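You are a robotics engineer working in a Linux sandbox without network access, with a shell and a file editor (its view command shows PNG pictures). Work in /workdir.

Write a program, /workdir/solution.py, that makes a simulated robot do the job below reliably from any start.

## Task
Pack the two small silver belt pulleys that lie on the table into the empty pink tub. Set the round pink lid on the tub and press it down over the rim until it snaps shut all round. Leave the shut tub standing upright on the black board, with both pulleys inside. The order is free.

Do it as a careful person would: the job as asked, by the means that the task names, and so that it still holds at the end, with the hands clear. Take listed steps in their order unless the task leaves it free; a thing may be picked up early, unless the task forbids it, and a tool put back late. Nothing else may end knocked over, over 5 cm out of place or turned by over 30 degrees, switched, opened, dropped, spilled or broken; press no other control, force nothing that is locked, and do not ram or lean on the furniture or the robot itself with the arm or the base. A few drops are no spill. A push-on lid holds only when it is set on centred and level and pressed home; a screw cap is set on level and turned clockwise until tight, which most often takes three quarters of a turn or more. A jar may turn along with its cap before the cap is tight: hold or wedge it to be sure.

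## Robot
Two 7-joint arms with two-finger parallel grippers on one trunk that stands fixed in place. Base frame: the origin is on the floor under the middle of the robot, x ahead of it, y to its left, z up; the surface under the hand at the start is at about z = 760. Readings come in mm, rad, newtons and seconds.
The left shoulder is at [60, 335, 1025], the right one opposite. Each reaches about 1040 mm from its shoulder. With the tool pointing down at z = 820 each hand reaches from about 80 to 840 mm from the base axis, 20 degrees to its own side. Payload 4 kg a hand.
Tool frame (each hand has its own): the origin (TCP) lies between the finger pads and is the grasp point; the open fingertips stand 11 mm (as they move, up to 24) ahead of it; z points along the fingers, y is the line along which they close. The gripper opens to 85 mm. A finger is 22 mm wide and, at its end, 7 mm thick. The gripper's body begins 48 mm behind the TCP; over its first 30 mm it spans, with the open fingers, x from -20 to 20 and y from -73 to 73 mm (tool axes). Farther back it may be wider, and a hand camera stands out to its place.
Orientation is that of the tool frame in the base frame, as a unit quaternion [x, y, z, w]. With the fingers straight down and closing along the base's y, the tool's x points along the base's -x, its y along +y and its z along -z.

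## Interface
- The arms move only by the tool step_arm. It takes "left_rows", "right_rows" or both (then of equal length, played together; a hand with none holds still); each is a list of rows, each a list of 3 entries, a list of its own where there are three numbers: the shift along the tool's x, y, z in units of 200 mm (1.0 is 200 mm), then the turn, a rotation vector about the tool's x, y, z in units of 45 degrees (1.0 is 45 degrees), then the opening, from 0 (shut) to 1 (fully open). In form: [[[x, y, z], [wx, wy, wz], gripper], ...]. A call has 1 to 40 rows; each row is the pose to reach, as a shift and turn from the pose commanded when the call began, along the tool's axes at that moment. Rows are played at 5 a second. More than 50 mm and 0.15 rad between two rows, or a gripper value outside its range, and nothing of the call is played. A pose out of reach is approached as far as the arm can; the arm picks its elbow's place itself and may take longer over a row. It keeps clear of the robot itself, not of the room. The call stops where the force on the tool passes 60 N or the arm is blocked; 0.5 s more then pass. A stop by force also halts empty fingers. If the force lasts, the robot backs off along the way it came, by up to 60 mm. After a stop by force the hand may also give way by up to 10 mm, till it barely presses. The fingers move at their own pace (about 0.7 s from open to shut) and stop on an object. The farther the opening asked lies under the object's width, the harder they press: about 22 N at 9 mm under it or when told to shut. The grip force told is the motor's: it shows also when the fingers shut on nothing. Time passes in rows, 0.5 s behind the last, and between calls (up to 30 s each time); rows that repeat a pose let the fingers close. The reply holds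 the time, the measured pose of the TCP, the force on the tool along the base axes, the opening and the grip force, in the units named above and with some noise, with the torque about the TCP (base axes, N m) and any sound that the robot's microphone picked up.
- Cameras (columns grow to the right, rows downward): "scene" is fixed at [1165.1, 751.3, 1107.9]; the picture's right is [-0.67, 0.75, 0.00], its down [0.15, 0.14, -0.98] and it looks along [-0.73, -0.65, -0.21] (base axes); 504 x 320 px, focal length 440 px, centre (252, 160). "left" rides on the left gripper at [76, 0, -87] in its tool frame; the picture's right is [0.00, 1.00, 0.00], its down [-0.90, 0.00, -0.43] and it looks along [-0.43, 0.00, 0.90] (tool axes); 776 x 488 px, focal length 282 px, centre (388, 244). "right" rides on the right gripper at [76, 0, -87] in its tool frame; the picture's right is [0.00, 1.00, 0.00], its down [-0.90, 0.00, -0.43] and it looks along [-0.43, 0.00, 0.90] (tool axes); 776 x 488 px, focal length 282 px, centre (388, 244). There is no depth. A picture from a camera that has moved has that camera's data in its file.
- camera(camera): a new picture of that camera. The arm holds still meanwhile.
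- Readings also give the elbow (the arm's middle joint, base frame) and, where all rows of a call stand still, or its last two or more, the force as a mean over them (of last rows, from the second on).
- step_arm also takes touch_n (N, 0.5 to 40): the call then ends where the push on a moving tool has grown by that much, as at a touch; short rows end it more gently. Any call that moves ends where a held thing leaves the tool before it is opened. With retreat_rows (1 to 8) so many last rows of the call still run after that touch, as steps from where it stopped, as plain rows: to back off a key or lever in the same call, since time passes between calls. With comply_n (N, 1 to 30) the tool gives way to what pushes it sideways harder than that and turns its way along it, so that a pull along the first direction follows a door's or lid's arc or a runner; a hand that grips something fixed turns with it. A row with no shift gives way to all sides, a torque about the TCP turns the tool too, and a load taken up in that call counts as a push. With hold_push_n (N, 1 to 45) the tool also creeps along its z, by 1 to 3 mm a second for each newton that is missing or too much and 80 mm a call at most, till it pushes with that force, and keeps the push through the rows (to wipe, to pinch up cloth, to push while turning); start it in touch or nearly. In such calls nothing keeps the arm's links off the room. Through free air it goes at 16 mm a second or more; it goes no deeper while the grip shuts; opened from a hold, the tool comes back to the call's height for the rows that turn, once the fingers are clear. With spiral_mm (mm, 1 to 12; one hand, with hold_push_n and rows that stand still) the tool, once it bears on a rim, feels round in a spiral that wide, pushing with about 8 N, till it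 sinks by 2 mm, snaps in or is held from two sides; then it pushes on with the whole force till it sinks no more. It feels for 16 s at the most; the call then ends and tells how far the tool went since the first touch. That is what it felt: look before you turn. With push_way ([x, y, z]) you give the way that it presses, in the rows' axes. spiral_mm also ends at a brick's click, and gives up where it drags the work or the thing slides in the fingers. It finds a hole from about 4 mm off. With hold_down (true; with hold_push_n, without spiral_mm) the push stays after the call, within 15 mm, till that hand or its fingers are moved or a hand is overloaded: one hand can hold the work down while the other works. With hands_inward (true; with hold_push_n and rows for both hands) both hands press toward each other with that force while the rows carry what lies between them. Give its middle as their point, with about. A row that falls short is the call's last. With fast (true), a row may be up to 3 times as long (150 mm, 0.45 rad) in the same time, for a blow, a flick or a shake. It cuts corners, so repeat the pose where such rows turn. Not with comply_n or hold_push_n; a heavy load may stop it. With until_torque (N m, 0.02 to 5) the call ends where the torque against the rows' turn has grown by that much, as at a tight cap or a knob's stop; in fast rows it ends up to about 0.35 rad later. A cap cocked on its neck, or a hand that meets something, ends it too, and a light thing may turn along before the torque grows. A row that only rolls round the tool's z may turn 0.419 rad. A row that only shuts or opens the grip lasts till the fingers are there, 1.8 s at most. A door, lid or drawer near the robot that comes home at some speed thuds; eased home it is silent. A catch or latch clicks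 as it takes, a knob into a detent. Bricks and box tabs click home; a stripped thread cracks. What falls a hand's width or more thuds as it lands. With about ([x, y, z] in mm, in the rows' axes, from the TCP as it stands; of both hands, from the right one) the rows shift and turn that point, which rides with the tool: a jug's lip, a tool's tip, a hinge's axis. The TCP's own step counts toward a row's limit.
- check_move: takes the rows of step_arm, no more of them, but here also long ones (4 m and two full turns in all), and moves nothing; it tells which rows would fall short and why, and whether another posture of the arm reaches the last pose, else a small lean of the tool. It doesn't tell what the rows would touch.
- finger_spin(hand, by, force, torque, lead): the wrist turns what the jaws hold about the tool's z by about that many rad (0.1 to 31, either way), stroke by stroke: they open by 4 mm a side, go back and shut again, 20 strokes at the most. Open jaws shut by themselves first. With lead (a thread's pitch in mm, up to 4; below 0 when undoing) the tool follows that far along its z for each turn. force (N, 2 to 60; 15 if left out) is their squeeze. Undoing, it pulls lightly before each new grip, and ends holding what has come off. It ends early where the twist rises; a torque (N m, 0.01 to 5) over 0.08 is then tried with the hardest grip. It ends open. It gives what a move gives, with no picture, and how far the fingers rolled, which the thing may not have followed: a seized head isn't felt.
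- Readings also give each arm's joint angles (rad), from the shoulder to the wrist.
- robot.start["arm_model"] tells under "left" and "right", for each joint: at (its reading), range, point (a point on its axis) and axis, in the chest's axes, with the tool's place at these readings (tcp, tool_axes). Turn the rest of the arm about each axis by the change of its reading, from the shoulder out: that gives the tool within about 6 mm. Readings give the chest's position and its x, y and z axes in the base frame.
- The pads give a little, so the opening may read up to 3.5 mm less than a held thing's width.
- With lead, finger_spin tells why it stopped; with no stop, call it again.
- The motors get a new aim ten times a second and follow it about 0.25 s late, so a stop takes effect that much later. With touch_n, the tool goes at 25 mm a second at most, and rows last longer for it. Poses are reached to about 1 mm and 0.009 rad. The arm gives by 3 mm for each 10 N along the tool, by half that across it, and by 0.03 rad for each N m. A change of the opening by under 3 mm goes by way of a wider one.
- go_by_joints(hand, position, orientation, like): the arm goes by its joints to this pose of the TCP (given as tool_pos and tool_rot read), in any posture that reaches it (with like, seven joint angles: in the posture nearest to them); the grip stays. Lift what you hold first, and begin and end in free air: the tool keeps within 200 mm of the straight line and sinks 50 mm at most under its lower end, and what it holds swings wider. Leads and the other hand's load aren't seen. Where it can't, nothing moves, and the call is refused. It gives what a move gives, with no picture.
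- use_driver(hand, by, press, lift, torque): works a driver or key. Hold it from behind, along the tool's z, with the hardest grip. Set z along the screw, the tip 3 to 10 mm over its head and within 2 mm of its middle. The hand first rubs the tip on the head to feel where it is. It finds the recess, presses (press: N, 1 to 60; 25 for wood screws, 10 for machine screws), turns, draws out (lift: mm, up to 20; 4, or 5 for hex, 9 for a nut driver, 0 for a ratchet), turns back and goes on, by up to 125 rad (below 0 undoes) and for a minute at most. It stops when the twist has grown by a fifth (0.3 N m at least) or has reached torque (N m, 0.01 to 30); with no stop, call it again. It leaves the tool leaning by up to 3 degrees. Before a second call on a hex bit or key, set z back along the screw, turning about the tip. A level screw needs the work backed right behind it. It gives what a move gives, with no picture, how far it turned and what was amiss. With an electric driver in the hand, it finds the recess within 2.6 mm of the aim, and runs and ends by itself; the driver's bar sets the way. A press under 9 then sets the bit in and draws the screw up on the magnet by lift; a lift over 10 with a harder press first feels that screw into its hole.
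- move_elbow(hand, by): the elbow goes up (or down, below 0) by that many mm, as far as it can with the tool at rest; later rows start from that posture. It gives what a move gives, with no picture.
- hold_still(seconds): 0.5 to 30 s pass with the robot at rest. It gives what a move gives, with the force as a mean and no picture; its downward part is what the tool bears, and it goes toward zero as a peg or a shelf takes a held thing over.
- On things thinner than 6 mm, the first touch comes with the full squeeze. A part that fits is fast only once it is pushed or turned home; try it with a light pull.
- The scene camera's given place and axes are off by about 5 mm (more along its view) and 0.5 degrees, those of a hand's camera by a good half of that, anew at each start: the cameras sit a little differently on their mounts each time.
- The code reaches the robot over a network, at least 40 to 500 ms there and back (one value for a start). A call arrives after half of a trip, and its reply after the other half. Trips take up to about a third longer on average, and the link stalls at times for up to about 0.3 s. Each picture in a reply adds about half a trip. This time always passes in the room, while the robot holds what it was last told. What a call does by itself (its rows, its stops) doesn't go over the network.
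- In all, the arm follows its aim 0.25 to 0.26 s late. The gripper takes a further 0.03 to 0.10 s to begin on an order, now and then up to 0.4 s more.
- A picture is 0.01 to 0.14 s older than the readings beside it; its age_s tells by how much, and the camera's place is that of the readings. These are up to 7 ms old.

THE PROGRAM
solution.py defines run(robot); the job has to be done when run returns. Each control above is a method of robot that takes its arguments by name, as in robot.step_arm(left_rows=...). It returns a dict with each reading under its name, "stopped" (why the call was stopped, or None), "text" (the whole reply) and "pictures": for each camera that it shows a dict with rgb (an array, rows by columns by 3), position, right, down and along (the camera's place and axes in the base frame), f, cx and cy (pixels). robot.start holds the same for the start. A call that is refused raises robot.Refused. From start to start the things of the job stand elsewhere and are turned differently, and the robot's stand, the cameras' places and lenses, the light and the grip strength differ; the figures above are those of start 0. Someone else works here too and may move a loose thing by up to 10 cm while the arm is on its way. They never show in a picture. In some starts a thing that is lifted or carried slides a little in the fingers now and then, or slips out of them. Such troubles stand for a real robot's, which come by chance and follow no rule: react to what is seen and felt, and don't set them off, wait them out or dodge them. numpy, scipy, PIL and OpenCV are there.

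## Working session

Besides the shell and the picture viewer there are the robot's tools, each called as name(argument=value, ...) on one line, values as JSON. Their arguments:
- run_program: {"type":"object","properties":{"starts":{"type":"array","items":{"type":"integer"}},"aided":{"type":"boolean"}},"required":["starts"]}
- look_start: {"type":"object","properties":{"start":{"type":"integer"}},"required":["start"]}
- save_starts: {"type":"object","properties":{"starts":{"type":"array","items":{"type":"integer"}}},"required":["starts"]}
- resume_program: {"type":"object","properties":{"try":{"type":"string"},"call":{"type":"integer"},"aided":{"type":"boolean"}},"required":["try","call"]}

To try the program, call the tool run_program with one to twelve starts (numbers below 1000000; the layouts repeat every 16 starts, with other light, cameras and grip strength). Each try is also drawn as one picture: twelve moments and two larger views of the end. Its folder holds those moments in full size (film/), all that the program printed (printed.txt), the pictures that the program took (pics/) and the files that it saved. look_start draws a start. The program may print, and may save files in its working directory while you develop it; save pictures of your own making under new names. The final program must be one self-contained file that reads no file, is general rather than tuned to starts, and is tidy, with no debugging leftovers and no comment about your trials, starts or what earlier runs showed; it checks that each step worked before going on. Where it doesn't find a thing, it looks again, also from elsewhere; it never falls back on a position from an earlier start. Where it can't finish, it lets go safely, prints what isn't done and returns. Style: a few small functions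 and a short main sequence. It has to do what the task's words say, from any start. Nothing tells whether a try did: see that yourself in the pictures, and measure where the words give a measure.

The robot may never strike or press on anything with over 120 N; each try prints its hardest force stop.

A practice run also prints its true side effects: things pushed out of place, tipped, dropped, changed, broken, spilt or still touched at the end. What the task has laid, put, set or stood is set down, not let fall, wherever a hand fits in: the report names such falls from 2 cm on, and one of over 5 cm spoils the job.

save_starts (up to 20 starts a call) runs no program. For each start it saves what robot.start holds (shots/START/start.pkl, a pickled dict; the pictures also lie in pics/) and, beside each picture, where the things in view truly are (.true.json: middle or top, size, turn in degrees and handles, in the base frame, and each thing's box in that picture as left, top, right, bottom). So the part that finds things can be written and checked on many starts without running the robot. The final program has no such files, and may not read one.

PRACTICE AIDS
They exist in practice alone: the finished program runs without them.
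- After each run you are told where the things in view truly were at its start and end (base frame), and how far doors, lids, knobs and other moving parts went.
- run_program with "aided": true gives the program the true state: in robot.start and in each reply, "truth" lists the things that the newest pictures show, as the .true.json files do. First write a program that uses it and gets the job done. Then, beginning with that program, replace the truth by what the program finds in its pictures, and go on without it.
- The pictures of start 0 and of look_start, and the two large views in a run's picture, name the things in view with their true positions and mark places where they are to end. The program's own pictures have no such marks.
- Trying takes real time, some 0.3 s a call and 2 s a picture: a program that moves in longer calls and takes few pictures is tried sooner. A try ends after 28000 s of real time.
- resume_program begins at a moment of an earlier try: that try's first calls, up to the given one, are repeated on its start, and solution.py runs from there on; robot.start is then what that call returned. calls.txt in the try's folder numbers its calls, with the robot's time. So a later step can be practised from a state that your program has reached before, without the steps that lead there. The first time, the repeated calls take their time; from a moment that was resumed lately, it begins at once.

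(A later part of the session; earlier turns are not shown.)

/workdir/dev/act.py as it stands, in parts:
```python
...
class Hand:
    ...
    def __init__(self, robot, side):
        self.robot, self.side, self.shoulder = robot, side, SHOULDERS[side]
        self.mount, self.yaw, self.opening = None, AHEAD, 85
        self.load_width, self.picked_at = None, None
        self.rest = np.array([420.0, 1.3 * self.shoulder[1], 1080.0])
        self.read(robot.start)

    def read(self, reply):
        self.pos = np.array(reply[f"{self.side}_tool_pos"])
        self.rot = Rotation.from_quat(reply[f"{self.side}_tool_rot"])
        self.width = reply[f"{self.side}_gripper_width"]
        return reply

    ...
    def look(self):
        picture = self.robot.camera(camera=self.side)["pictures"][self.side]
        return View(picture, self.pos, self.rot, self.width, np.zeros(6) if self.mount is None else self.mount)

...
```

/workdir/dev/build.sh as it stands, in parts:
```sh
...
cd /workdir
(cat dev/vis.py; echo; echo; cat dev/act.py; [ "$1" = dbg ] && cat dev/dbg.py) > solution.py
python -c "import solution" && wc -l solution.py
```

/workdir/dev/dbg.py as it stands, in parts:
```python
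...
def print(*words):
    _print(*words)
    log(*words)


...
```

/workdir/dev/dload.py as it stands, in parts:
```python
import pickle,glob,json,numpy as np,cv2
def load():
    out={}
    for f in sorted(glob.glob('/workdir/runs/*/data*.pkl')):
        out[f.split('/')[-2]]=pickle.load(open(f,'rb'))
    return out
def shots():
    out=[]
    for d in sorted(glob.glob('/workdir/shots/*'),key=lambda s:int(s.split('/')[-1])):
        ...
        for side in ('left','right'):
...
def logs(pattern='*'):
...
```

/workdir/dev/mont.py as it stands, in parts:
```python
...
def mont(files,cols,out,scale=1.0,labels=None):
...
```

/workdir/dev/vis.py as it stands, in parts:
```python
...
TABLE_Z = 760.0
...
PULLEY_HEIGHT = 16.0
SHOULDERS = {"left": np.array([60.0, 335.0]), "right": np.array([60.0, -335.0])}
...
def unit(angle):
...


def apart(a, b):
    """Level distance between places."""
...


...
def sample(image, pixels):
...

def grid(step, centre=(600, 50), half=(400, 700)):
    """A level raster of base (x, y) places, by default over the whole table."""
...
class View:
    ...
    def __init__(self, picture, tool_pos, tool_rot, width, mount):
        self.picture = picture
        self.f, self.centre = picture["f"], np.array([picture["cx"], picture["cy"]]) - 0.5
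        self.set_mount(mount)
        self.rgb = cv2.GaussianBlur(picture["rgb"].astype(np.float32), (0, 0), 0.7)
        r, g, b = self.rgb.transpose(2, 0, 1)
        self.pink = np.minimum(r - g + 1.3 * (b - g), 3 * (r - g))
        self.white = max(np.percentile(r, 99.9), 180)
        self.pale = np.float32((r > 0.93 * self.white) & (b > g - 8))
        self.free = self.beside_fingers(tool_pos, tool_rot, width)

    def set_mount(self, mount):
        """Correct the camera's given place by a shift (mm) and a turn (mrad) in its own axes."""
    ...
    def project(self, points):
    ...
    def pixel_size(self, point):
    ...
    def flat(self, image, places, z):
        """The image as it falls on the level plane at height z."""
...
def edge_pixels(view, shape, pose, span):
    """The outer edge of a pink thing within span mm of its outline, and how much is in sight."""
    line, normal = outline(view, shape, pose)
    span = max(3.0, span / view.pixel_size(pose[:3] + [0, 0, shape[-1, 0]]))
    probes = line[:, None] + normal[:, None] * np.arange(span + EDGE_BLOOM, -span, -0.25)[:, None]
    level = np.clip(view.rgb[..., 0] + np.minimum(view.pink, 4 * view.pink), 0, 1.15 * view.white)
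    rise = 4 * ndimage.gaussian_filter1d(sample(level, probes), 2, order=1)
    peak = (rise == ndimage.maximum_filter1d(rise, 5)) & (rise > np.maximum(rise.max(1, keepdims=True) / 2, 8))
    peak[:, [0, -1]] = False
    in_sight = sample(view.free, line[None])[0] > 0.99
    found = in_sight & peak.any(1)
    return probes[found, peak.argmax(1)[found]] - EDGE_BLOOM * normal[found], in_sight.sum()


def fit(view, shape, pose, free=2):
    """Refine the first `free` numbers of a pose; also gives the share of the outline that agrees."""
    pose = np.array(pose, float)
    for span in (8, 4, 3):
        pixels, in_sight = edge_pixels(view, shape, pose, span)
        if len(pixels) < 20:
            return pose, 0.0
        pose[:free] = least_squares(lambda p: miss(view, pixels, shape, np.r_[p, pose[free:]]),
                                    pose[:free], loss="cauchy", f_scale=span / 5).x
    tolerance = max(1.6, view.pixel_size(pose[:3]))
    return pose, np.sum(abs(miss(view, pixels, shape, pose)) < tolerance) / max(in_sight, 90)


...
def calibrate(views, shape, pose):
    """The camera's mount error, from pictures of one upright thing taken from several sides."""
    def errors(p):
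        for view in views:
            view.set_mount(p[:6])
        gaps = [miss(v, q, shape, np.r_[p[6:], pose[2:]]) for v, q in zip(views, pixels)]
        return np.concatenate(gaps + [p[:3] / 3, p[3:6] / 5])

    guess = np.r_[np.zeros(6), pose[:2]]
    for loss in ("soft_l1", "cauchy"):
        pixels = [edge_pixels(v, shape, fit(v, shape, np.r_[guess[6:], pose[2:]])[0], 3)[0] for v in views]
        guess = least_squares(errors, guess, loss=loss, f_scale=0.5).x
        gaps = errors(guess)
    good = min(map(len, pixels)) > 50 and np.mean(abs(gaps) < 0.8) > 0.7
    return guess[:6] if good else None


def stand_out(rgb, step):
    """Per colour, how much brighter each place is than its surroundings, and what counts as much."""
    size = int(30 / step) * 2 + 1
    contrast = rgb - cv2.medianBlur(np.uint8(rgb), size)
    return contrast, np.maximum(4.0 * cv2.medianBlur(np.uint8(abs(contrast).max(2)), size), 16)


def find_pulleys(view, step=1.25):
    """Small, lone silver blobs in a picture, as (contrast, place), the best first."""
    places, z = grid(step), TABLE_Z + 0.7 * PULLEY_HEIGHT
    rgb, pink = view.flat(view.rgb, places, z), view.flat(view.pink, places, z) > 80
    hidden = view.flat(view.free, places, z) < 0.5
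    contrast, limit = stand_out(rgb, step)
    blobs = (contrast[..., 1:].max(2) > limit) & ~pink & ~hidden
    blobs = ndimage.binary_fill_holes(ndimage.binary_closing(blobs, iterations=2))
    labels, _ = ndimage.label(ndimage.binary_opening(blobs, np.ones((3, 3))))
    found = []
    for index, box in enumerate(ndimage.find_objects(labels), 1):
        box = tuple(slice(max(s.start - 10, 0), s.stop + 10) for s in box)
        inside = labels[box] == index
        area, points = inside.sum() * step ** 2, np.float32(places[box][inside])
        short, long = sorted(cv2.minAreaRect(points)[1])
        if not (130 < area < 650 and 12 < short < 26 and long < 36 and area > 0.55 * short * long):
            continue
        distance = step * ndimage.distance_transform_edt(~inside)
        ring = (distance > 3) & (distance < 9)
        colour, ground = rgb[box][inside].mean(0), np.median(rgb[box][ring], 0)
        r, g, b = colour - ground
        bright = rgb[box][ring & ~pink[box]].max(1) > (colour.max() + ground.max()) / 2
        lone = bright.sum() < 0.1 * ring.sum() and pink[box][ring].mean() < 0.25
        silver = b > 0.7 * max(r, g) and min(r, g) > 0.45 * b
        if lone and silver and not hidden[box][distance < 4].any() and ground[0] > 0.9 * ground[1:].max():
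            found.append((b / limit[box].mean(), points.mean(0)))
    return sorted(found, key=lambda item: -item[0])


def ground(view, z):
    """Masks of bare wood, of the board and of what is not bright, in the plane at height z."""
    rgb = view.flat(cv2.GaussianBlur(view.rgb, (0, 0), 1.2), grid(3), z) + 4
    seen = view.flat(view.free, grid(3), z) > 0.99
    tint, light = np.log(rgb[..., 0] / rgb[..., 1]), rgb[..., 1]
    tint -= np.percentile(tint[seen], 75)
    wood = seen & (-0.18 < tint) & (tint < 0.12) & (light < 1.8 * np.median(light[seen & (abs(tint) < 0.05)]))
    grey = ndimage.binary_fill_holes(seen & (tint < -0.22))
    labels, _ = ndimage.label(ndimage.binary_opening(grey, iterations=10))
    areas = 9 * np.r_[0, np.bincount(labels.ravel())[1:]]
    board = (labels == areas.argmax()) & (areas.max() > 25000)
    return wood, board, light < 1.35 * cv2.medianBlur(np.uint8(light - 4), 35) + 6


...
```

View /workdir/dev/m1.png

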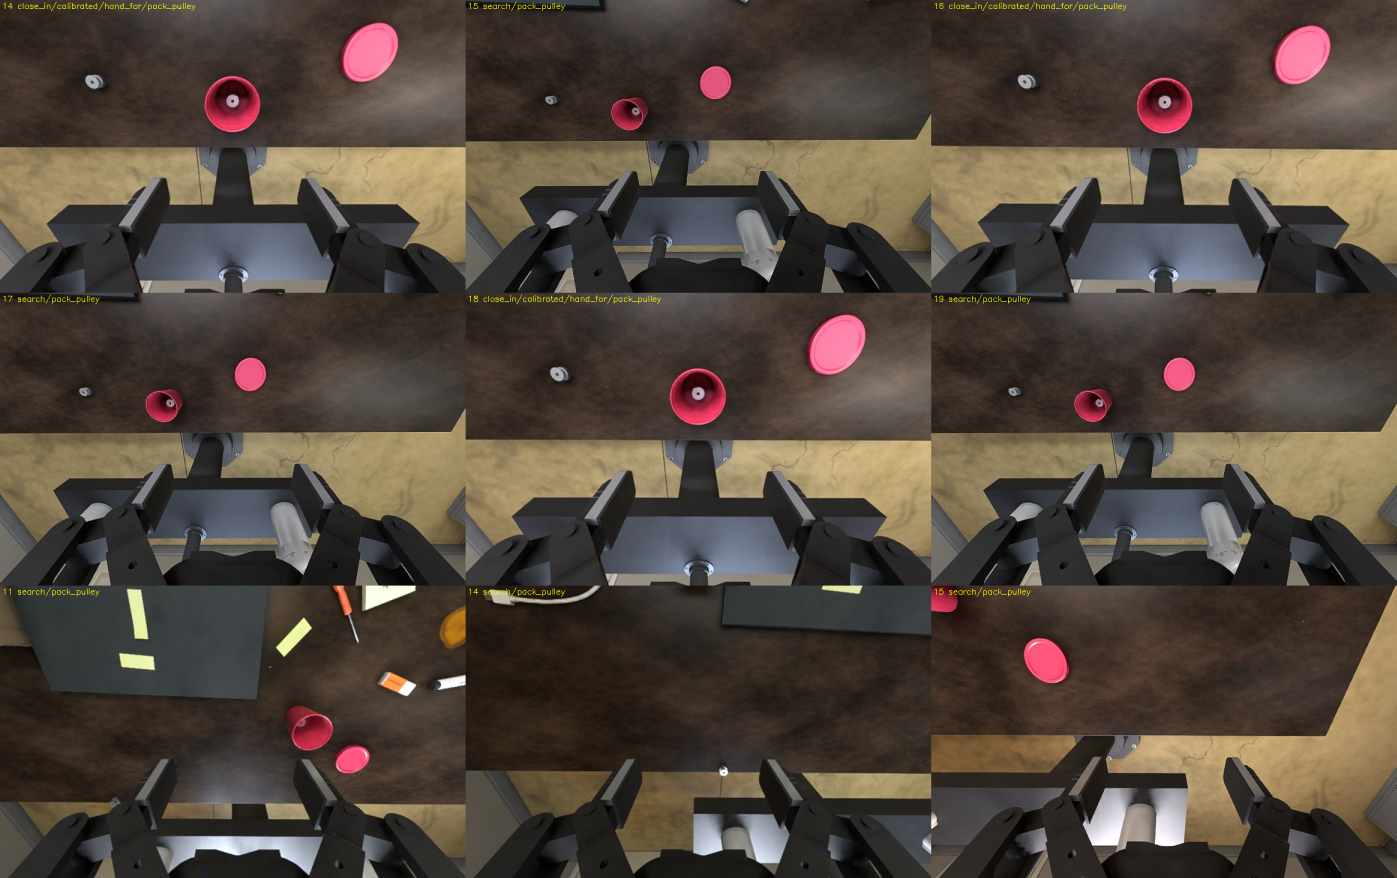

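```bash
cd /workdir; cp dev/vis.py dev/vis_old.py; python - <<'EOF'
s=open('dev/vis.py').read()
s=s.replace("level = np.clip(view.rgb[..., 0] + np.minimum(view.pink, 4 * view.pink), 0, 1.15 * view.white)","level = np.minimum(view.rgb[..., 0] + np.maximum(view.pink, 0), 1.15 * view.white)")
s=s.replace("""    peak = (rise ==""","""    rise *= sample(view.pink, probes - 2 * normal[:, None]) > -15
    peak = (rise ==""")
s=s.replace("""        self.set_mount(mount)
""","""        self.set_mount(np.zeros(6) if mount is None else mount)
        self.tolerance = 2.7 if mount is None else 1.6
""",1)
s=s.replace("tolerance = max(1.6, view.pixel_size(pose[:3]))","tolerance = max(view.tolerance, view.pixel_size(pose[:3]))")
s=s.replace("fit(v, shape, np.r_[guess[6:], pose[2:]])[0], 3)","fit(v, shape, np.r_[guess[6:], pose[2:]], 3)[0], 3)")
a=s.index('def stand_out'); b=s.index('def ground(')
s=s[:a]+'''def find_pulleys(view, step=1.25):
    """Small, lone silver blobs in a picture, as (contrast, place), the best first."""
    places, z = grid(step), TABLE_Z + 0.7 * PULLEY_HEIGHT
    rgb, pink = view.flat(view.rgb, places, z), view.flat(view.pink, places, z) > 80
    hidden = view.flat(view.free, places, z) < 0.5
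    silver = np.clip(rgb[..., 2] - 0.5 * np.maximum(rgb[..., 0] - rgb[..., 2], 0), 0, 255)
    contrast = silver - cv2.medianBlur(np.uint8(silver), 49)
    limit = np.maximum(3.5 * cv2.medianBlur(np.uint8(abs(contrast)), 49), 18)
    blobs = ndimage.binary_closing((contrast > limit) & ~pink & ~hidden, iterations=2)
    labels, _ = ndimage.label(ndimage.binary_opening(ndimage.binary_fill_holes(blobs), np.ones((3, 3))))
    found = []
    for index, box in enumerate(ndimage.find_objects(labels), 1):
        box = tuple(slice(max(s.start - 10, 0), s.stop + 10) for s in box)
        inside = labels[box] == index
        area, points = inside.sum() * step ** 2, np.float32(places[box][inside])
        short, long = sorted(cv2.minAreaRect(points)[1])
        if not (130 < area < 650 and 12 < short < 26 and long < 36 and area > 0.55 * short * long):
            continue
        distance = step * ndimage.distance_transform_edt(~inside)
        ring, strength = (distance > 3) & (distance < 9), contrast[box][inside].mean()
        colour, around = rgb[box][inside].mean(0), np.median(rgb[box][ring], 0)
        bright = (contrast[box] > strength / 2) & ring & ~pink[box]
        lone = bright.sum() < 0.1 * ring.sum() and pink[box][ring].mean() < 0.25
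        grey = colour.min() > 0.72 * colour.max() and around[0] > 0.85 * around.max()
        if lone and grey and not hidden[box][distance < 2].any():
            found.append((strength / limit[box].mean(), points.mean(0)))
    return sorted(found, key=lambda item: -item[0])


'''+s[b:]
open('dev/vis.py','w').write(s)
for f in ('dev/act.py','dev/dbg.py'):
    s=open(f).read(); s=s.replace("np.zeros(6) if self.mount is None else self.mount","self.mount"); open(f,'w').write(s)
EOF
cat >> dev/dload.py <<'EOF'
def mk(x,V=None,mount='own'):
    import vis
    from scipy.spatial.transform import Rotation
    return (V or vis.View)(x['pic'],x['pos'],Rotation.from_quat(x['rot']),x['width'],x.get('mount') if isinstance(mount,str) else mount)
def tr(x,n): return [o for o in (x['truth'] or []) if o['name']==n]
def everything():
    D=load(); D['shots']=shots(); D.update(logs()); out=[]; 
    for k,d in D.items():
        seen=set()
        for i,x in enumerate(d):
            if not x.get('truth'): continue
            key=(x['tag'],x['side'],tuple(np.round(x['pos']/15)),str([o['centre'] for o in x['truth'] if o['name'] in('belt pulley','pink tub','pink tub lid')]))
            if key in seen: continue
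            seen.add(key); out.append((k,i,x))
    return out
EOF
nproc; cat > dev/t3.py <<'EOF'
import sys,time; sys.path.insert(0,'dev')
from dload import *; from vis import *; from mont import mont
import vis_old
from multiprocessing import Pool
cv2.setNumThreads(1)
np.set_printoptions(precision=1,suppress=True,linewidth=200)
def crop(x,c,half=40):
    g=np.linspace(-half,half,100); P=np.stack(np.broadcast_arrays(c[0]+g[:,None],c[1]+g[None],771),-1)
    return sample(x['pic']['rgb'],mk(x).project(P))[...,::-1].copy()
E=[e for e in everything() if e[2]['tag'] in('survey','pulley','lying','board') or e[0]=='shots' or e[2]['tag'].startswith(('search','close_in/pick_pulley'))]
def one(j):
    k,i,x=E[j]; v=mk(x); res=[]
    f=(vis_old.find_pulleys if 'old' in sys.argv else find_pulleys)(v)
    T=[np.array(o['centre']) for o in tr(x,'belt pulley')]; tub=[o['centre'] for o in tr(x,'pink tub')]
    f=[q for q in f if min(apart(q[1],s) for s in SHOULDERS.values())<740]
    for t in T:
        if tub and apart(t,tub[0])<33 or t[2]>790: continue
        ring=t+np.c_[unit(np.arange(8)*np.pi/4)*16,np.full(8,4)]
        if sample(v.free,v.project(ring)[None]).min()<1 : continue
        m=[q for q in f if apart(q[1],t)<13]
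        res.append(('hit',m[0][0],apart(m[0][1],t)) if m else ('miss',crop(x,t),'m %d'%apart(t,v.origin)))
    for q in f:
        if all(apart(q[1],t)>13 for t in T): res.append(('FP',crop(x,q[1]),'FP %.1f'%q[0],(k,i,q[1])))
    return res
R=sum(Pool().map(one,range(len(E))),[])
h=np.array([r[1:] for r in R if r[0]=='hit']); print(len(E),'hits',len(h),'miss',sum(r[0]=='miss' for r in R),'strength',np.percentile(h[:,0],[0,3,10,50]),'err',np.percentile(h[:,1],[50,95,100]))
print([(r[2],r[3]) for r in R if r[0]=='FP'])
B=[r for r in R if r[0]!='hit']; mont([r[1] for r in B],16,'dev/m1.png',1,[r[2] for r in B])
EOF
python dev/t3.py old; python dev/t3.py
```

```text
2
350 hits 260 miss 83 strength [1.9 2.7 3.1 5.6] err [ 2.9  7.7 11.9]
[('FP 2.7', ('009_start15', 2, array([422.5, 247.2], dtype=float32))), ('FP 1.6', ('shots', 10, array([ 770.9, -419. ], dtype=float32))), ('FP 2.1', ('shots', 20, array([ 779.6, -365.4], dtype=float32))), ('FP 0.8', ('011_start11', 20, array([285.3, 213. ], dtype=float32)))]
350 hits 266 miss 77 strength [2.8 2.9 3.7 6.1] err [ 2.6  6.5 11.1]
[('FP 2.4', ('007_start2', 0, array([240.5, 183.2], dtype=float32))), ('FP 1.5', ('007_start2', 0, array([280.7, 196. ], dtype=float32))), ('FP 2.4', ('007_start2', 1, array([ 241.8, -184.6], dtype=float32))), ('FP 1.4', ('007_start2', 1, array([243.6,  82.2], dtype=float32))), ('FP 3.6', ('007_start2', 2, array([ 721.5, -125.2], dtype=float32))), ('FP 2.3', ('007_start2', 14, array([379.2, -85.9], dtype=float32))), ('FP 1.8', ('008_start0', 0, array([329.6, 243. ], dtype=float32))), ('FP 1.8', ('008_start0', 0, array([629.5,  47. ], dtype=float32))), ('FP 1.7', ('008_start0', 0, array([332. , 209.3], dtype=float32))), ('FP 1.3', ('008_start0', 0, array([643.4, 408. ], dtype=float32))), ('FP 6.3', ('008_start0',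 1, array([ 641.1, -232.8], dtype=float32))), ('FP 2.4', ('008_start0', 1, array([ 240.7, -177.6], dtype=float32))), ('FP 2.3', ('008_start0', 1, array([629.6,  61.2], dtype=float32))), ('FP 2.0', ('008_start0', 1, array([ 324.4, -240.6], dtype=float32))), ('FP 1.8', ('008_start0', 1, array([ 327.8, -204.6], dtype=float32))), ('FP 6.7', ('008_start0', 2, array([ 641.3, -233.5], dtype=float32))), ('FP 3.8', ('008_start0', 2, array([ 659.5, -184.1], dtype=float32))), ('FP 1.7', ('008_start0', 2, array([629.8,  47.7], dtype=float32))), ('FP 1.7', ('008_start0', 2, array([642.8, 408.9], dtype=float32))), ('FP 2.1', ('008_start11', 0, array([624.6, -25.9], dtype=float32))), ('FP 1.6', ('008_start11', 0, array([631.2, 340.1], dtype=float32))), ('FP 3.6', ('008_start11', 2, array([ 708.6, -239. ], dtype=float32))), ('FP 2.2', ('008_start11', 2, array([630.2, 342.2], dtype=float32))), ('FP 2.0', ('008_start11', 2, array([622.4, -23.9], dtype=float32))), ('FP 2.6', ('008_start11', 4, array([303.7, 148.3], dtype=float32))), ('FP 2.5', ('008_start4', 0, array([598.6,  85.2], dtype=float32))), ('FP 1.9', ('008_start4', 0, array([605.9, 378.2], dtype=float32))), ('FP 1.9', ('008_start4', 0, array([331.1, 248.9], dtype=float32))), ('FP 1.7', ('008_start4', 1, array([ 332.7, -250.8], dtype=float32))), ('FP 4.2', ('008_start4', 2, array([ 710.1, -181.7], dtype=float32))), ('FP 2.1', ('008_start4', 2, array([598.8,  84.2], dtype=float32))), ('FP 1.9', ('008_start4', 2, array([606.1, 378.6], dtype=float32))), ('FP 2.1', ('008_start4', 9, array([606.3, 378.2], dtype=float32))), ('FP 1.8', ('008_start4', 9, array([598.9,  84.5], dtype=float32))), ('FP 4.6', ('008_start5', 0, array([ 609.9, -189. ], dtype=float32))), ('FP 2.4', ('008_start5', 0, array([458.7, 337.1], dtype=float32))), ('FP 2.1',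 ('008_start5', 0, array([504. ,  41.7], dtype=float32))), ('FP 3.1', ('008_start5', 1, array([ 249.1, -181.1], dtype=float32))), ('FP 2.5', ('008_start5', 1, array([506.8,  48.6], dtype=float32))), ('FP 2.0', ('008_start5', 1, array([ 288.9, -194.3], dtype=float32))), ('FP 2.9', ('008_start5', 2, array([276.4, 149.2], dtype=float32))), ('FP 1.8', ('008_start5', 2, array([456.2, 338.8], dtype=float32))), ('FP 1.6', ('008_start5', 2, array([502. ,  42.8], dtype=float32))), ('FP 2.7', ('008_start5', 7, array([458.8, 339.6], dtype=float32))), ('FP 2.5', ('008_start5', 8, array([456.9, 341.6], dtype=float32))), ('FP 5.2', ('008_start7', 2, array([ 707.4, -186.1], dtype=float32))), ('FP 2.1', ('008_start7', 2, array([676.8,  47.6], dtype=float32))), ('FP 2.0', ('008_start7', 2, array([688.9, 412.8], dtype=float32))), ('FP 1.8', ('008_start7', 7, array([676.3,  51.1], dtype=float32))), ('FP 1.6', ('008_start9', 1, array([ 332.5, -247.8], dtype=float32))), ('FP 8.7', ('008_start9', 2, array([ 691.5, -224.4], dtype=float32))), ('FP 4.8', ('008_start9', 2, array([ 708.8, -176.5], dtype=float32))), ('FP 2.3', ('008_start9', 2, array([689.8, 405.9], dtype=float32))), ('FP 2.3', ('008_start9', 2, array([678.9,  51.1], dtype=float32))), ('FP 2.4', ('008_start9', 7, array([677.7,  49.8], dtype=float32))), ('FP 2.5', ('008_start9', 8, array([677.3,  49.4], dtype=float32))), ('FP 9.9', ('008_start9', 9, array([ 689.4, -226.5], dtype=float32))), ('FP 2.8', ('008_start9', 9, array([414.7,  11.3], dtype=float32))), ('FP 2.4', ('008_start9', 9, array([677.4,  48.1], dtype=float32))), ('FP 2.3', ('008_start9', 10, array([494.7,   8.2], dtype=float32))), ('FP 2.3', ('008_start9', 10, array([676.9,  47.3], dtype=float32))), ('FP 8.7', ('009_start10', 4, array([ 597.6, -190.9], dtype=float32))),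 ('FP 2.6', ('009_start10', 4, array([583.5,  99.8], dtype=float32))), ('FP 2.3', ('009_start10', 4, array([309.5,   4.2], dtype=float32))), ('FP 7.8', ('009_start10', 5, array([ 597.6, -189.8], dtype=float32))), ('FP 2.4', ('009_start10', 5, array([585.3,  99.7], dtype=float32))), ('FP 1.3', ('009_start10', 5, array([302.5,  10. ], dtype=float32))), ('FP 7.8', ('009_start10', 6, array([ 597.7, -190.1], dtype=float32))), ('FP 2.7', ('009_start10', 6, array([584.4,  99.9], dtype=float32))), ('FP 5.1', ('009_start10', 8, array([ 608.7, -139.8], dtype=float32))), ('FP 2.5', ('009_start10', 8, array([579.8,  95.3], dtype=float32))), ('FP 2.7', ('009_start10', 9, array([584.7, 102.8], dtype=float32))), ('FP 8.0', ('009_start15', 2, array([ 646.1, -288.4], dtype=float32))), ('FP 1.8', ('009_start15', 2, array([632.7,   6.5], dtype=float32))), ('FP 2.4', ('009_start15', 3, array([636. ,   5.9], dtype=float32))), ('FP 2.3', ('009_start15', 8, array([630.1,  -7.8], dtype=float32))), ('FP 1.8', ('009_start15', 8, array([326.4, 238.8], dtype=float32))), ('FP 2.1', ('009_start15', 9, array([635.2,   7.5], dtype=float32))), ('FP 1.7', ('009_start15', 9, array([ 328.5, -240. ], dtype=float32))), ('FP 1.5', ('009_start2', 5, array([ 282.8, -503.6], dtype=float32))), ('FP 3.3', ('009_start2', 6, array([ 719.2, -124.5], dtype=float32))), ('FP 2.3', ('009_start2', 7, array([ 738.2, -177.2], dtype=float32))), ('FP 2.2', ('009_start2', 7, array([ 717.8, -119.6], dtype=float32))), ('FP 2.1', ('009_start2', 9, array([ 589.1, -488.2], dtype=float32))), ('FP 1.6', ('009_start2', 9, array([ 280.3, -195.7], dtype=float32))), ('FP 1.4', ('shots', 0, array([632.2,  45.9], dtype=float32))), ('FP 2.0', ('shots', 1, array([649.5, 414.4], dtype=float32))), ('FP 4.2', ('shots', 2, array([ 655.5, -244.4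], dtype=float32))), ('FP 1.5', ('shots', 2, array([648.2, 358.4], dtype=float32))), ('FP 2.0', ('shots', 3, array([ 768.4, -172.3], dtype=float32))), ('FP 1.9', ('shots', 3, array([644.5, 359.2], dtype=float32))), ('FP 2.0', ('shots', 4, array([ 722. , -133.1], dtype=float32))), ('FP 1.7', ('shots', 4, array([598.6, 410.4], dtype=float32))), ('FP 1.8', ('shots', 5, array([ 722.2, -122.2], dtype=float32))), ('FP 2.6', ('shots', 6, array([ 655.1, -185.6], dtype=float32))), ('FP 2.0', ('shots', 6, array([ 767.7, -126.2], dtype=float32))), ('FP 1.5', ('shots', 6, array([628.9,  44.2], dtype=float32))), ('FP 1.1', ('shots', 6, array([646.4, 411.1], dtype=float32))), ('FP 1.5', ('shots', 8, array([604.,  80.], dtype=float32))), ('FP 3.3', ('shots', 10, array([ 605.8, -194.7], dtype=float32))), ('FP 2.7', ('shots', 10, array([ 770.5, -418.6], dtype=float32))), ('FP 1.7', ('shots', 10, array([501.9,  37.1], dtype=float32))), ('FP 1.6', ('shots', 10, array([455.9, 332.1], dtype=float32))), ('FP 2.2', ('shots', 11, array([ 716.3, -122.9], dtype=float32))), ('FP 1.8', ('shots', 11, array([454.5, 335.2], dtype=float32))), ('FP 3.7', ('shots', 12, array([ 658.7, -187.6], dtype=float32))), ('FP 1.8', ('shots', 12, array([635.4,  45.9], dtype=float32))), ('FP 1.9', ('shots', 13, array([ 766.4, -121.4], dtype=float32))), ('FP 1.7', ('shots', 13, array([642.4, 411. ], dtype=float32))), ('FP 1.3', ('shots', 16, array([694. , 455.6], dtype=float32))), ('FP 1.3', ('shots', 16, array([682.1,  89.2], dtype=float32))), ('FP 1.5', ('shots', 17, array([694.4, 459.9], dtype=float32))), ('FP 1.6', ('shots', 19, array([694.4, 418.9], dtype=float32))), ('FP 3.3', ('shots', 20, array([ 777.9, -364.4], dtype=float32))), ('FP 1.9', ('shots', 20, array([600.1, 460.8], dtype=float32))), ('FP 1.4', ('shots',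 20, array([589.5,  94.8], dtype=float32))), ('FP 2.2', ('shots', 21, array([722.3, -68.9], dtype=float32))), ('FP 1.9', ('shots', 21, array([591.2, 465.3], dtype=float32))), ('FP 1.5', ('shots', 22, array([625.3, -27.6], dtype=float32))), ('FP 1.5', ('shots', 23, array([621.2, -15.4], dtype=float32))), ('FP 1.3', ('shots', 24, array([690.7,  45.1], dtype=float32))), ('FP 1.8', ('shots', 25, array([694.2, 415.7], dtype=float32))), ('FP 2.8', ('shots', 26, array([ 605.3, -129.1], dtype=float32))), ('FP 2.3', ('shots', 26, array([717.3, -69. ], dtype=float32))), ('FP 2.3', ('shots', 26, array([ 775.7, -284.4], dtype=float32))), ('FP 1.6', ('shots', 26, array([659.6, 485.5], dtype=float32))), ('FP 2.1', ('shots', 27, array([721.3, -69.7], dtype=float32))), ('FP 1.4', ('shots', 27, array([575.7, 102. ], dtype=float32))), ('FP 1.6', ('shots', 28, array([685.8,  46.8], dtype=float32))), ('FP 1.7', ('shots', 29, array([703.5, 420.7], dtype=float32))), ('FP 4.0', ('shots', 30, array([ 662.2, -230.1], dtype=float32))), ('FP 2.0', ('shots', 31, array([645.1, 363.6], dtype=float32))), ('FP 2.0', ('shots', 31, array([ 775.4, -174.3], dtype=float32))), ('FP 9.3', ('010_start0', 0, array([ 641.2, -233.1], dtype=float32))), ('FP 2.4', ('010_start0', 0, array([323.1, -28.1], dtype=float32))), ('FP 2.1', ('010_start0', 0, array([629.6,  58.3], dtype=float32))), ('FP 1.9', ('010_start0', 0, array([ 326.5, -129.6], dtype=float32))), ('FP 1.9', ('010_start0', 1, array([643.2, 408.5], dtype=float32))), ('FP 1.8', ('010_start0', 1, array([331.3, 161.6], dtype=float32))), ('FP 2.5', ('010_start0', 9, array([323.7, -27.3], dtype=float32))), ('FP 2.3', ('010_start0', 9, array([629.8,  58.6], dtype=float32))), ('FP 1.9', ('010_start0', 9, array([ 327. , -128.3], dtype=float32))), ('FP 4.5', ('010_start0',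 10, array([ 657.9, -187.4], dtype=float32))), ('FP 1.8', ('010_start0', 10, array([631. ,  45.4], dtype=float32))), ('FP 1.7', ('010_start0', 10, array([645.4, 410.4], dtype=float32))), ('FP 1.7', ('010_start0', 10, array([330.6, 164.7], dtype=float32))), ('FP 7.0', ('010_start0', 11, array([ 641.9, -237.4], dtype=float32))), ('FP 2.8', ('010_start0', 11, array([295.2,  95.8], dtype=float32))), ('FP 2.7', ('010_start0', 11, array([294.6, -22.9], dtype=float32))), ('FP 2.0', ('010_start0', 11, array([630.4,  47.8], dtype=float32))), ('FP 1.9', ('010_start0', 11, array([643.6, 414.9], dtype=float32))), ('FP 2.3', ('010_start0', 13, array([247. ,  94.5], dtype=float32))), ('FP 9.2', ('010_start0', 17, array([ 641.2, -233.1], dtype=float32))), ('FP 2.1', ('010_start0', 17, array([629.6,  58.8], dtype=float32))), ('FP 1.9', ('010_start0', 17, array([ 326.9, -129.2], dtype=float32))), ('FP 9.1', ('010_start0', 24, array([ 641.9, -238. ], dtype=float32))), ('FP 2.1', ('010_start0', 24, array([632.1,  51.3], dtype=float32))), ('FP 2.0', ('010_start0', 24, array([ 331.9, -134. ], dtype=float32))), ('FP 6.4', ('010_start0', 26, array([ 641.1, -236.6], dtype=float32))), ('FP 3.8', ('010_start0', 26, array([ 659.8, -187.6], dtype=float32))), ('FP 1.8', ('010_start0', 26, array([629.4,  46.2], dtype=float32))), ('FP 1.8', ('010_start0', 26, array([642.7, 410.8], dtype=float32))), ('FP 8.4', ('010_start0', 27, array([ 641.7, -237.9], dtype=float32))), ('FP 2.2', ('010_start0', 27, array([631.4,  52.3], dtype=float32))), ('FP 2.0', ('010_start0', 27, array([ 331.6, -134.8], dtype=float32))), ('FP 2.1', ('011_start11', 0, array([621.7, -23.7], dtype=float32))), ('FP 1.9', ('011_start11', 14, array([623.8, -18. ], dtype=float32))), ('FP 2.2', ('011_start11', 19, array([623.8, -17.9], dtype=float32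))), ('FP 2.2', ('011_start11', 20, array([632.1, 337.7], dtype=float32))), ('FP 3.7', ('011_start11', 21, array([ 709.8, -239.5], dtype=float32))), ('FP 2.5', ('011_start11', 21, array([624., -24.], dtype=float32))), ('FP 2.2', ('011_start11', 21, array([632.4, 341.4], dtype=float32))), ('FP 9.3', ('011_start11', 22, array([ 693.7, -288.1], dtype=float32))), ('FP 2.6', ('011_start11', 22, array([622.2, -19.1], dtype=float32))), ('FP 1.9', ('011_start11', 24, array([630.7, 334. ], dtype=float32))), ('FP 2.0', ('011_start11', 26, array([623.8, -18.1], dtype=float32))), ('FP 2.2', ('011_start11', 27, array([624.8, -25.9], dtype=float32))), ('FP 1.9', ('011_start11', 27, array([632. , 337.7], dtype=float32))), ('FP 3.8', ('011_start11', 28, array([ 708.8, -239.4], dtype=float32))), ('FP 2.5', ('011_start11', 28, array([624.1, -24.6], dtype=float32))), ('FP 9.0', ('011_start11', 29, array([ 693.8, -287.8], dtype=float32))), ('FP 2.4', ('011_start11', 29, array([622.4, -19. ], dtype=float32))), ('FP 1.9', ('011_start11', 31, array([630.9, 334.3], dtype=float32))), ('FP 2.1', ('011_start11', 33, array([623.8, -18. ], dtype=float32))), ('FP 2.3', ('011_start11', 34, array([625.2, -25.9], dtype=float32))), ('FP 2.0', ('011_start11', 34, array([631.9, 337.4], dtype=float32))), ('FP 3.8', ('011_start11', 35, array([ 709.5, -239. ], dtype=float32))), ('FP 2.4', ('011_start11', 35, array([624.3, -23.2], dtype=float32))), ('FP 2.1', ('011_start11', 35, array([632.4, 341.3], dtype=float32))), ('FP 8.8', ('011_start11', 36, array([ 693.7, -287.8], dtype=float32))), ('FP 2.4', ('011_start11', 36, array([622.2, -19.1], dtype=float32))), ('FP 1.9', ('011_start11', 38, array([630.4, 333.9], dtype=float32))), ('FP 2.1', ('011_start11', 40, array([623.9, -18.4], dtype=float32))), ('FP 2.1',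 ('011_start11', 41, array([632.1, 338.1], dtype=float32))), ('FP 3.5', ('011_start11', 42, array([ 709.2, -239.2], dtype=float32))), ('FP 2.3', ('011_start11', 42, array([624.4, -24.1], dtype=float32))), ('FP 1.9', ('011_start11', 42, array([631.9, 341.3], dtype=float32))), ('FP 9.3', ('011_start11', 43, array([ 693.5, -288. ], dtype=float32))), ('FP 2.5', ('011_start11', 43, array([622.3, -19.1], dtype=float32))), ('FP 1.8', ('011_start11', 45, array([630.5, 333.8], dtype=float32))), ('FP 2.1', ('011_start11', 47, array([624.1, -17.9], dtype=float32))), ('FP 2.3', ('011_start11', 48, array([625. , -25.7], dtype=float32))), ('FP 2.0', ('011_start11', 48, array([632. , 337.9], dtype=float32))), ('FP 3.5', ('011_start11', 49, array([ 708.8, -238.9], dtype=float32))), ('FP 2.2', ('011_start11', 49, array([624.1, -24.4], dtype=float32))), ('FP 2.0', ('011_start11', 49, array([632.1, 340.9], dtype=float32))), ('FP 9.2', ('011_start11', 50, array([ 693.8, -287.8], dtype=float32))), ('FP 1.9', ('011_start11', 52, array([630.3, 333.9], dtype=float32))), ('FP 2.1', ('011_start11', 54, array([623.8, -18. ], dtype=float32))), ('FP 3.8', ('011_start11', 56, array([ 709.1, -239. ], dtype=float32))), ('FP 2.5', ('011_start< truncated 1940 characters >array([623.8, -18.5], dtype=float32))), ('FP 3.4', ('011_start11', 84, array([ 709.3, -238.8], dtype=float32))), ('FP 2.2', ('011_start11', 84, array([624.2, -24. ], dtype=float32))), ('FP 1.9', ('011_start11', 84, array([632.3, 341.6], dtype=float32))), ('FP 9.1', ('011_start11', 85, array([ 693.8, -287.9], dtype=float32))), ('FP 1.9', ('011_start11', 87, array([630.6, 334.7], dtype=float32))), ('FP 5.8', ('011_start3', 0, array([ 642.2, -240.2], dtype=float32))), ('FP 1.7', ('011_start3', 0, array([630.3,  48.1], dtype=float32))), ('FP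 6.8', ('011_start3', 9, array([ 641.9, -239.7], dtype=float32))), ('FP 1.8', ('011_start3', 9, array([630. ,  48.4], dtype=float32))), ('FP 1.8', ('011_start3', 10, array([630.6,  46.6], dtype=float32))), ('FP 8.8', ('011_start3', 11, array([ 642.3, -237.7], dtype=float32))), ('FP 2.0', ('011_start3', 11, array([630.1,  47.3], dtype=float32))), ('FP 1.7', ('011_start3', 11, array([643.1, 414.1], dtype=float32))), ('FP 10.1', ('011_start3', 12, array([ 644.3, -240.8], dtype=float32))), ('FP 2.1', ('011_start3', 15, array([ 331.5, -219.8], dtype=float32))), ('FP 1.5', ('011_start3', 15, array([ 326.1, -337.6], dtype=float32))), ('FP 5.9', ('011_start3', 16, array([ 641.8, -240.3], dtype=float32))), ('FP 1.7', ('011_start3', 16, array([629.6,  48.5], dtype=float32))), ('FP 1.7', ('011_start3', 17, array([631.4,  45.8], dtype=float32))), ('FP 8.8', ('011_start3', 18, array([ 642.4, -237.3], dtype=float32))), ('FP 2.0', ('011_start3', 18, array([629.9,  48. ], dtype=float32))), ('FP 1.7', ('011_start3', 18, array([642.9, 414. ], dtype=float32))), ('FP 10.0', ('011_start3', 19, array([ 644.4, -240.8], dtype=float32))), ('FP 2.4', ('011_start3', 19, array([ 208.3, -362.3], dtype=float32))), ('FP 2.1', ('011_start3', 22, array([ 331.5, -219.7], dtype=float32))), ('FP 1.8', ('011_start3', 22, array([ 333.8, -304.5], dtype=float32))), ('FP 1.6', ('011_start3', 22, array([ 325.7, -337.4], dtype=float32))), ('FP 6.5', ('011_start3', 23, array([ 642. , -239.9], dtype=float32))), ('FP 1.8', ('011_start3', 23, array([630.1,  48.4], dtype=float32))), ('FP 1.8', ('011_start3', 24, array([630.2,  46.3], dtype=float32))), ('FP 8.9', ('011_start3', 25, array([ 642.2, -236.8], dtype=float32))), ('FP 2.0', ('011_start3', 25, array([629.9,  47.4], dtype=float32))), ('FP 1.7', ('011_start3', 25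, array([643.1, 413.8], dtype=float32))), ('FP 9.2', ('011_start3', 26, array([ 644.2, -240.3], dtype=float32))), ('FP 2.2', ('011_start3', 26, array([631.2,  48.8], dtype=float32))), ('FP 2.2', ('011_start3', 29, array([ 331.4, -219.9], dtype=float32))), ('FP 1.8', ('011_start3', 29, array([ 333.9, -303.6], dtype=float32))), ('FP 1.6', ('011_start3', 29, array([ 325. , -336.9], dtype=float32))), ('FP 6.8', ('011_start3', 30, array([ 641.9, -240.2], dtype=float32))), ('FP 1.9', ('011_start3', 30, array([630.2,  48.2], dtype=float32))), ('FP 1.8', ('011_start3', 31, array([630.6,  46.5], dtype=float32))), ('FP 2.1', ('011_start3', 32, array([629.9,  48.1], dtype=float32))), ('FP 1.8', ('011_start3', 32, array([643.2, 414.1], dtype=float32))), ('FP 10.0', ('011_start3', 33, array([ 644.2, -240.4], dtype=float32))), ('FP 2.4', ('011_start3', 33, array([631.1,  48.8], dtype=float32))), ('FP 2.3', ('011_start3', 33, array([ 208.4, -360.2], dtype=float32))), ('FP 2.0', ('011_start3', 36, array([ 332.4, -218.9], dtype=float32))), ('FP 1.5', ('011_start3', 36, array([ 327.1, -336.2], dtype=float32))), ('FP 6.6', ('011_start3', 37, array([ 642.3, -240.5], dtype=float32))), ('FP 1.8', ('011_start3', 37, array([630.2,  48.3], dtype=float32))), ('FP 1.8', ('011_start3', 38, array([630.2,  46.1], dtype=float32))), ('FP 9.0', ('011_start3', 39, array([ 642.4, -236.8], dtype=float32))), ('FP 2.1', ('011_start3', 39, array([630.4,  48.1], dtype=float32))), ('FP 1.8', ('011_start3', 39, array([643.2, 414. ], dtype=float32))), ('FP 9.7', ('011_start3', 40, array([ 644.1, -240.4], dtype=float32))), ('FP 2.3', ('011_start3', 40, array([631.1,  48.5], dtype=float32))), ('FP 2.1', ('011_start3', 43, array([ 331.3, -216.8], dtype=float32))), ('FP 1.6', ('011_start3', 43, array([ 326. , -335.5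], dtype=float32))), ('FP 6.6', ('011_start3', 44, array([ 642. , -240.1], dtype=float32))), ('FP 1.7', ('011_start3', 44, array([629.3,  48.9], dtype=float32))), ('FP 1.8', ('011_start3', 45, array([631.2,  46.2], dtype=float32))), ('FP 9.0', ('011_start3', 46, array([ 642.2, -237.2], dtype=float32))), ('FP 2.1', ('011_start3', 46, array([630. ,  47.9], dtype=float32))), ('FP 1.7', ('011_start3', 46, array([643.4, 414.7], dtype=float32))), ('FP 9.9', ('011_start3', 47, array([ 644.4, -240.4], dtype=float32))), ('FP 2.5', ('011_start3', 47, array([631.1,  48.8], dtype=float32))), ('FP 2.1', ('011_start3', 50, array([ 331.8, -218.1], dtype=float32))), ('FP 1.7', ('011_start3', 50, array([ 325.7, -336.5], dtype=float32))), ('FP 6.7', ('011_start3', 51, array([ 642. , -240.1], dtype=float32))), ('FP 1.8', ('011_start3', 51, array([630.2,  48.3], dtype=float32))), ('FP 1.7', ('011_start3', 52, array([630.6,  46.2], dtype=float32))), ('FP 2.0', ('011_start3', 53, array([630. ,  47.3], dtype=float32))), ('FP 1.7', ('011_start3', 53, array([642.9, 413.9], dtype=float32))), ('FP 10.0', ('011_start3', 54, array([ 644.4, -240.5], dtype=float32))), ('FP 2.4', ('011_start3', 54, array([631.2,  48.7], dtype=float32))), ('FP 1.6', ('011_start3', 57, array([ 325.1, -334.9], dtype=float32))), ('FP 1.9', ('011_start3', 58, array([629.8,  48.2], dtype=float32))), ('FP 1.9', ('011_start3', 59, array([630.9,  46.1], dtype=float32))), ('FP 2.0', ('011_start3', 60, array([630.3,  47.5], dtype=float32))), ('FP 1.7', ('011_start3', 60, array([642.9, 414.2], dtype=float32))), ('FP 10.0', ('011_start3', 61, array([ 644.5, -240.7], dtype=float32))), ('FP 2.4', ('011_start3', 61, array([631.1,  48.4], dtype=float32))), ('FP 2.4', ('011_start3', 61, array([ 208.4, -364. ], dtype=float32))), ('FP 2.3',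 ('011_start3', 64, array([ 331.6, -217.6], dtype=float32))), ('FP 1.8', ('011_start3', 64, array([ 334.3, -302.5], dtype=float32))), ('FP 1.6', ('011_start3', 64, array([ 325.6, -334.9], dtype=float32))), ('FP 6.1', ('011_start3', 65, array([ 642.2, -240.2], dtype=float32))), ('FP 1.7', ('011_start3', 65, array([630. ,  48.2], dtype=float32))), ('FP 1.8', ('011_start3', 66, array([630.3,  46.5], dtype=float32))), ('FP 8.6', ('011_start3', 67, array([ 642.3, -237. ], dtype=float32))), ('FP 2.0', ('011_start3', 67, array([629.6,  48.1], dtype=float32))), ('FP 1.6', ('011_start3', 67, array([642.9, 414.2], dtype=float32))), ('FP 9.5', ('011_start3', 68, array([ 644.2, -240.8], dtype=float32))), ('FP 2.3', ('011_start3', 68, array([631.4,  48. ], dtype=float32))), ('FP 2.1', ('011_start3', 71, array([ 331.5, -220.2], dtype=float32))), ('FP 1.6', ('011_start3', 71, array([ 325.5, -337.9], dtype=float32))), ('FP 6.9', ('011_start3', 72, array([ 642. , -240.3], dtype=float32))), ('FP 1.8', ('011_start3', 72, array([629.8,  48.8], dtype=float32))), ('FP 1.9', ('011_start3', 73, array([630.4,  46.2], dtype=float32))), ('FP 8.8', ('011_start3', 74, array([ 642.2, -237.2], dtype=float32))), ('FP 2.0', ('011_start3', 74, array([630.,  48.], dtype=float32))), ('FP 1.7', ('011_start3', 74, array([643.1, 414.3], dtype=float32))), ('FP 9.9', ('011_start3', 75, array([ 644.2, -240.4], dtype=float32))), ('FP 2.5', ('011_start3', 75, array([631.1,  48.7], dtype=float32))), ('FP 2.3', ('011_start3', 75, array([ 208.6, -361.1], dtype=float32))), ('FP 2.2', ('011_start3', 78, array([ 331.4, -217.5], dtype=float32))), ('FP 1.8', ('011_start3', 78, array([ 334.7, -301.8], dtype=float32))), ('FP 1.6', ('011_start3', 78, array([ 325.7, -334. ], dtype=float32))), ('FP 6.5', ('011_start3', 79, array([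 641.9, -240.1], dtype=float32))), ('FP 1.8', ('011_start3', 79, array([630.2,  48.2], dtype=float32))), ('FP 1.8', ('011_start3', 80, array([630.3,  46.5], dtype=float32))), ('FP 8.7', ('011_start3', 81, array([ 641.4, -237.7], dtype=float32))), ('FP 2.0', ('011_start3', 81, array([629.4,  47.4], dtype=float32))), ('FP 1.7', ('011_start3', 81, array([643. , 413.3], dtype=float32))), ('FP 9.7', ('011_start3', 82, array([ 644.3, -240.5], dtype=float32))), ('FP 2.3', ('011_start3', 82, array([631.1,  48.4], dtype=float32))), ('FP 2.3', ('011_start3', 82, array([ 208.6, -360.4], dtype=float32))), ('FP 2.2', ('011_start3', 85, array([ 331.6, -218.4], dtype=float32))), ('FP 1.5', ('011_start3', 85, array([ 326.7, -337.3], dtype=float32))), ('FP 2.0', ('011_start5', 0, array([461.2, 342.3], dtype=float32))), ('FP 3.9', ('011_start5', 7, array([229.2,  79.1], dtype=float32))), ('FP 3.7', ('011_start5', 11, array([ 247.8, -121.5], dtype=float32))), ('FP 2.3', ('011_start5', 11, array([ 288.3, -124.9], dtype=float32))), ('FP 1.9', ('011_start5', 11, array([460.7, 341.6], dtype=float32))), ('FP 3.6', ('011_start5', 17, array([ 246.7, -123.5], dtype=float32))), ('FP 2.6', ('011_start5', 17, array([506.4,  46.8], dtype=float32))), ('FP 2.0', ('011_start5', 17, array([461., 342.], dtype=float32))), ('FP 3.6', ('011_start5', 26, array([ 245.4, -122.2], dtype=float32))), ('FP 2.5', ('011_start5', 26, array([ 285.1, -125.7], dtype=float32))), ('FP 2.5', ('011_start5', 26, array([504.7,  46.6], dtype=float32))), ('FP 1.9', ('011_start5', 26, array([460.3, 340.3], dtype=float32))), ('FP 3.5', ('011_start5', 29, array([ 245.5, -121.8], dtype=float32))), ('FP 2.4', ('011_start5', 29, array([ 285.2, -125.3], dtype=float32))), ('FP 1.9', ('011_start5', 29, array([459.7, 340.4], dtype=float32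))), ('FP 3.6', ('011_start5', 33, array([ 245.5, -121.5], dtype=float32))), ('FP 1.9', ('011_start5', 33, array([460.2, 340.3], dtype=float32))), ('FP 2.5', ('011_start5', 35, array([280.3, 148.8], dtype=float32))), ('FP 1.8', ('011_start5', 35, array([457.8, 334.9], dtype=float32))), ('FP 1.6', ('011_start5', 35, array([503.3,  41.3], dtype=float32))), ('FP 3.5', ('011_start5', 36, array([ 246.3, -122.2], dtype=float32))), ('FP 2.3', ('011_start5', 36, array([504.6,  46.7], dtype=float32))), ('FP 2.2', ('011_start5', 36, array([ 286.2, -125.1], dtype=float32))), ('FP 1.8', ('011_start5', 36, array([459.9, 340.6], dtype=float32))), ('FP 1.5', ('011_start8', 0, array([ 381.2, -163. ], dtype=float32))), ('FP 1.8', ('011_start8', 6, array([387.9, 235.8], dtype=float32))), ('FP 1.5', ('011_start8', 7, array([ 381.2, -161.1], dtype=float32))), ('FP 1.4', ('011_start8', 12, array([ 296.1, -127.2], dtype=float32))), ('FP 1.3', ('011_start8', 12, array([ 381.9, -160.2], dtype=float32))), ('FP 1.8', ('011_start8', 17, array([ 321.8, -165.2], dtype=float32))), ('FP 1.3', ('011_start8', 17, array([ 381.8, -163.1], dtype=float32))), ('FP 1.5', ('011_start8', 28, array([ 385.2, -164. ], dtype=float32))), ('FP 2.2', ('011_start8', 30, array([693.9, 461. ], dtype=float32))), ('FP 2.0', ('011_start8', 30, array([388.9, 164.9], dtype=float32))), ('FP 2.0', ('011_start8', 31, array([ 325.3, -166.5], dtype=float32))), ('FP 1.5', ('011_start8', 31, array([ 385. , -164.5], dtype=float32))), ('FP 1.7', ('015_start1', 0, array([626.8,   1.8], dtype=float32))), ('FP 1.7', ('015_start1', 9, array([627.3,   1.3], dtype=float32))), ('FP 1.6', ('015_start1', 14, array([627. ,   1.4], dtype=float32))), ('FP 1.2', ('015_start1', 14, array([ 331.1, -167. ], dtype=float32))), ('FP 2.2', ('015_start11',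 0, array([621.4, -23.9], dtype=float32))), ('FP 1.9', ('015_start11', 16, array([625. , -18.4], dtype=float32))), ('FP 2.0', ('015_start11', 21, array([625. , -18.2], dtype=float32))), ('FP 1.9', ('015_start11', 26, array([625. , -18.7], dtype=float32))), ('FP 1.4', ('015_start12', 0, array([ 326.2, -164.8], dtype=float32))), ('FP 1.3', ('015_start12', 9, array([ 325.5, -167.4], dtype=float32))), ('FP 3.4', ('015_start2', 0, array([578.8,  49. ], dtype=float32))), ('FP 2.9', ('015_start2', 0, array([ 240.7, -127.6], dtype=float32))), ('FP 1.7', ('015_start2', 0, array([ 282.2, -130.5], dtype=float32))), ('FP 1.4', ('015_start2', 0, array([240.4, 169.3], dtype=float32))), ('FP 1.3', ('015_start2', 0, array([ 238.9, -276.7], dtype=float32))), ('FP 2.7', ('015_start2', 6, array([580.1,  53.3], dtype=float32))), ('FP 2.8', ('015_start2', 9, array([ 247.8, -125.2], dtype=float32))), ('FP 1.6', ('015_start2', 9, array([ 287. , -128.4], dtype=float32))), ('FP 1.4', ('015_start2', 9, array([247.5, 168.8], dtype=float32))), ('FP 3.0', ('015_start2', 18, array([ 247. , -124.6], dtype=float32))), ('FP 1.7', ('015_start2', 18, array([ 286.8, -127.3], dtype=float32))), ('FP 1.6', ('015_start2', 18, array([246.7, 171.8], dtype=float32))), ('FP 1.3', ('015_start2', 18, array([ 246. , -273.5], dtype=float32))), ('FP 5.8', ('015_start3', 0, array([ 642.2, -240.2], dtype=float32))), ('FP 1.7', ('015_start3', 0, array([630.3,  48.1], dtype=float32))), ('FP 6.3', ('015_start3', 9, array([ 641.8, -240.2], dtype=float32))), ('FP 1.8', ('015_start3', 9, array([629.9,  48.5], dtype=float32))), ('FP 1.8', ('015_start3', 10, array([630.3,  46.1], dtype=float32))), ('FP 9.0', ('015_start3', 11, array([ 642. , -237.1], dtype=float32))), ('FP 2.2', ('015_start3', 11, array([296.6,  95.2], dtype=float32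))), ('FP 2.2', ('015_start3', 11, array([630. ,  47.7], dtype=float32))), ('FP 1.8', ('015_start3', 11, array([643.4, 414.3], dtype=float32))), ('FP 10.0', ('015_start3', 12, array([ 644.2, -240.6], dtype=float32))), ('FP 2.4', ('015_start3', 12, array([631.1,  49. ], dtype=float32))), ('FP 2.0', ('015_start3', 15, array([ 332.2, -218. ], dtype=float32))), ('FP 1.8', ('015_start3', 15, array([ 334.8, -302.5], dtype=float32))), ('FP 1.6', ('015_start3', 15, array([ 326.8, -336.3], dtype=float32))), ('FP 9.1', ('015_start3', 18, array([ 642.1, -237.3], dtype=float32))), ('FP 2.1', ('015_start3', 18, array([630.1,  47.7], dtype=float32))), ('FP 2.0', ('015_start3', 18, array([299.,  94.], dtype=float32))), ('FP 1.7', ('015_start3', 18, array([643.4, 414.3], dtype=float32))), ('FP 9.9', ('015_start3', 26, array([ 644.3, -240.3], dtype=float32))), ('FP 2.4', ('015_start3', 26, array([631.4,  48.8], dtype=float32))), ('FP 7.3', ('015_start3', 51, array([ 641.9, -240.2], dtype=float32))), ('FP 1.8', ('015_start3', 51, array([629.3,  48.6], dtype=float32))), ('FP 2.0', ('015_start3', 66, array([331.5, 199.4], dtype=float32))), ('FP 2.0', ('015_start3', 66, array([630.4,  46.3], dtype=float32))), ('FP 2.4', ('015_start4', 0, array([ 320.2, -166.3], dtype=float32))), ('FP 1.9', ('015_start4', 0, array([602.2,  78.3], dtype=float32))), ('FP 2.3', ('015_start4', 10, array([ 319.7, -165.9], dtype=float32))), ('FP 1.8', ('015_start4', 10, array([602.8,  78.7], dtype=float32))), ('FP 2.3', ('015_start4', 16, array([ 319.5, -163.9], dtype=float32))), ('FP 1.8', ('015_start4', 16, array([602.3,  78.3], dtype=float32))), ('FP 1.9', ('015_start6', 0, array([627.8,  49.4], dtype=float32))), ('FP 1.9', ('015_start6', 9, array([628.1,  49.4], dtype=float32))), ('FP 2.0', ('015_start6', 18, array([629.1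,  52.9], dtype=float32)))]
```

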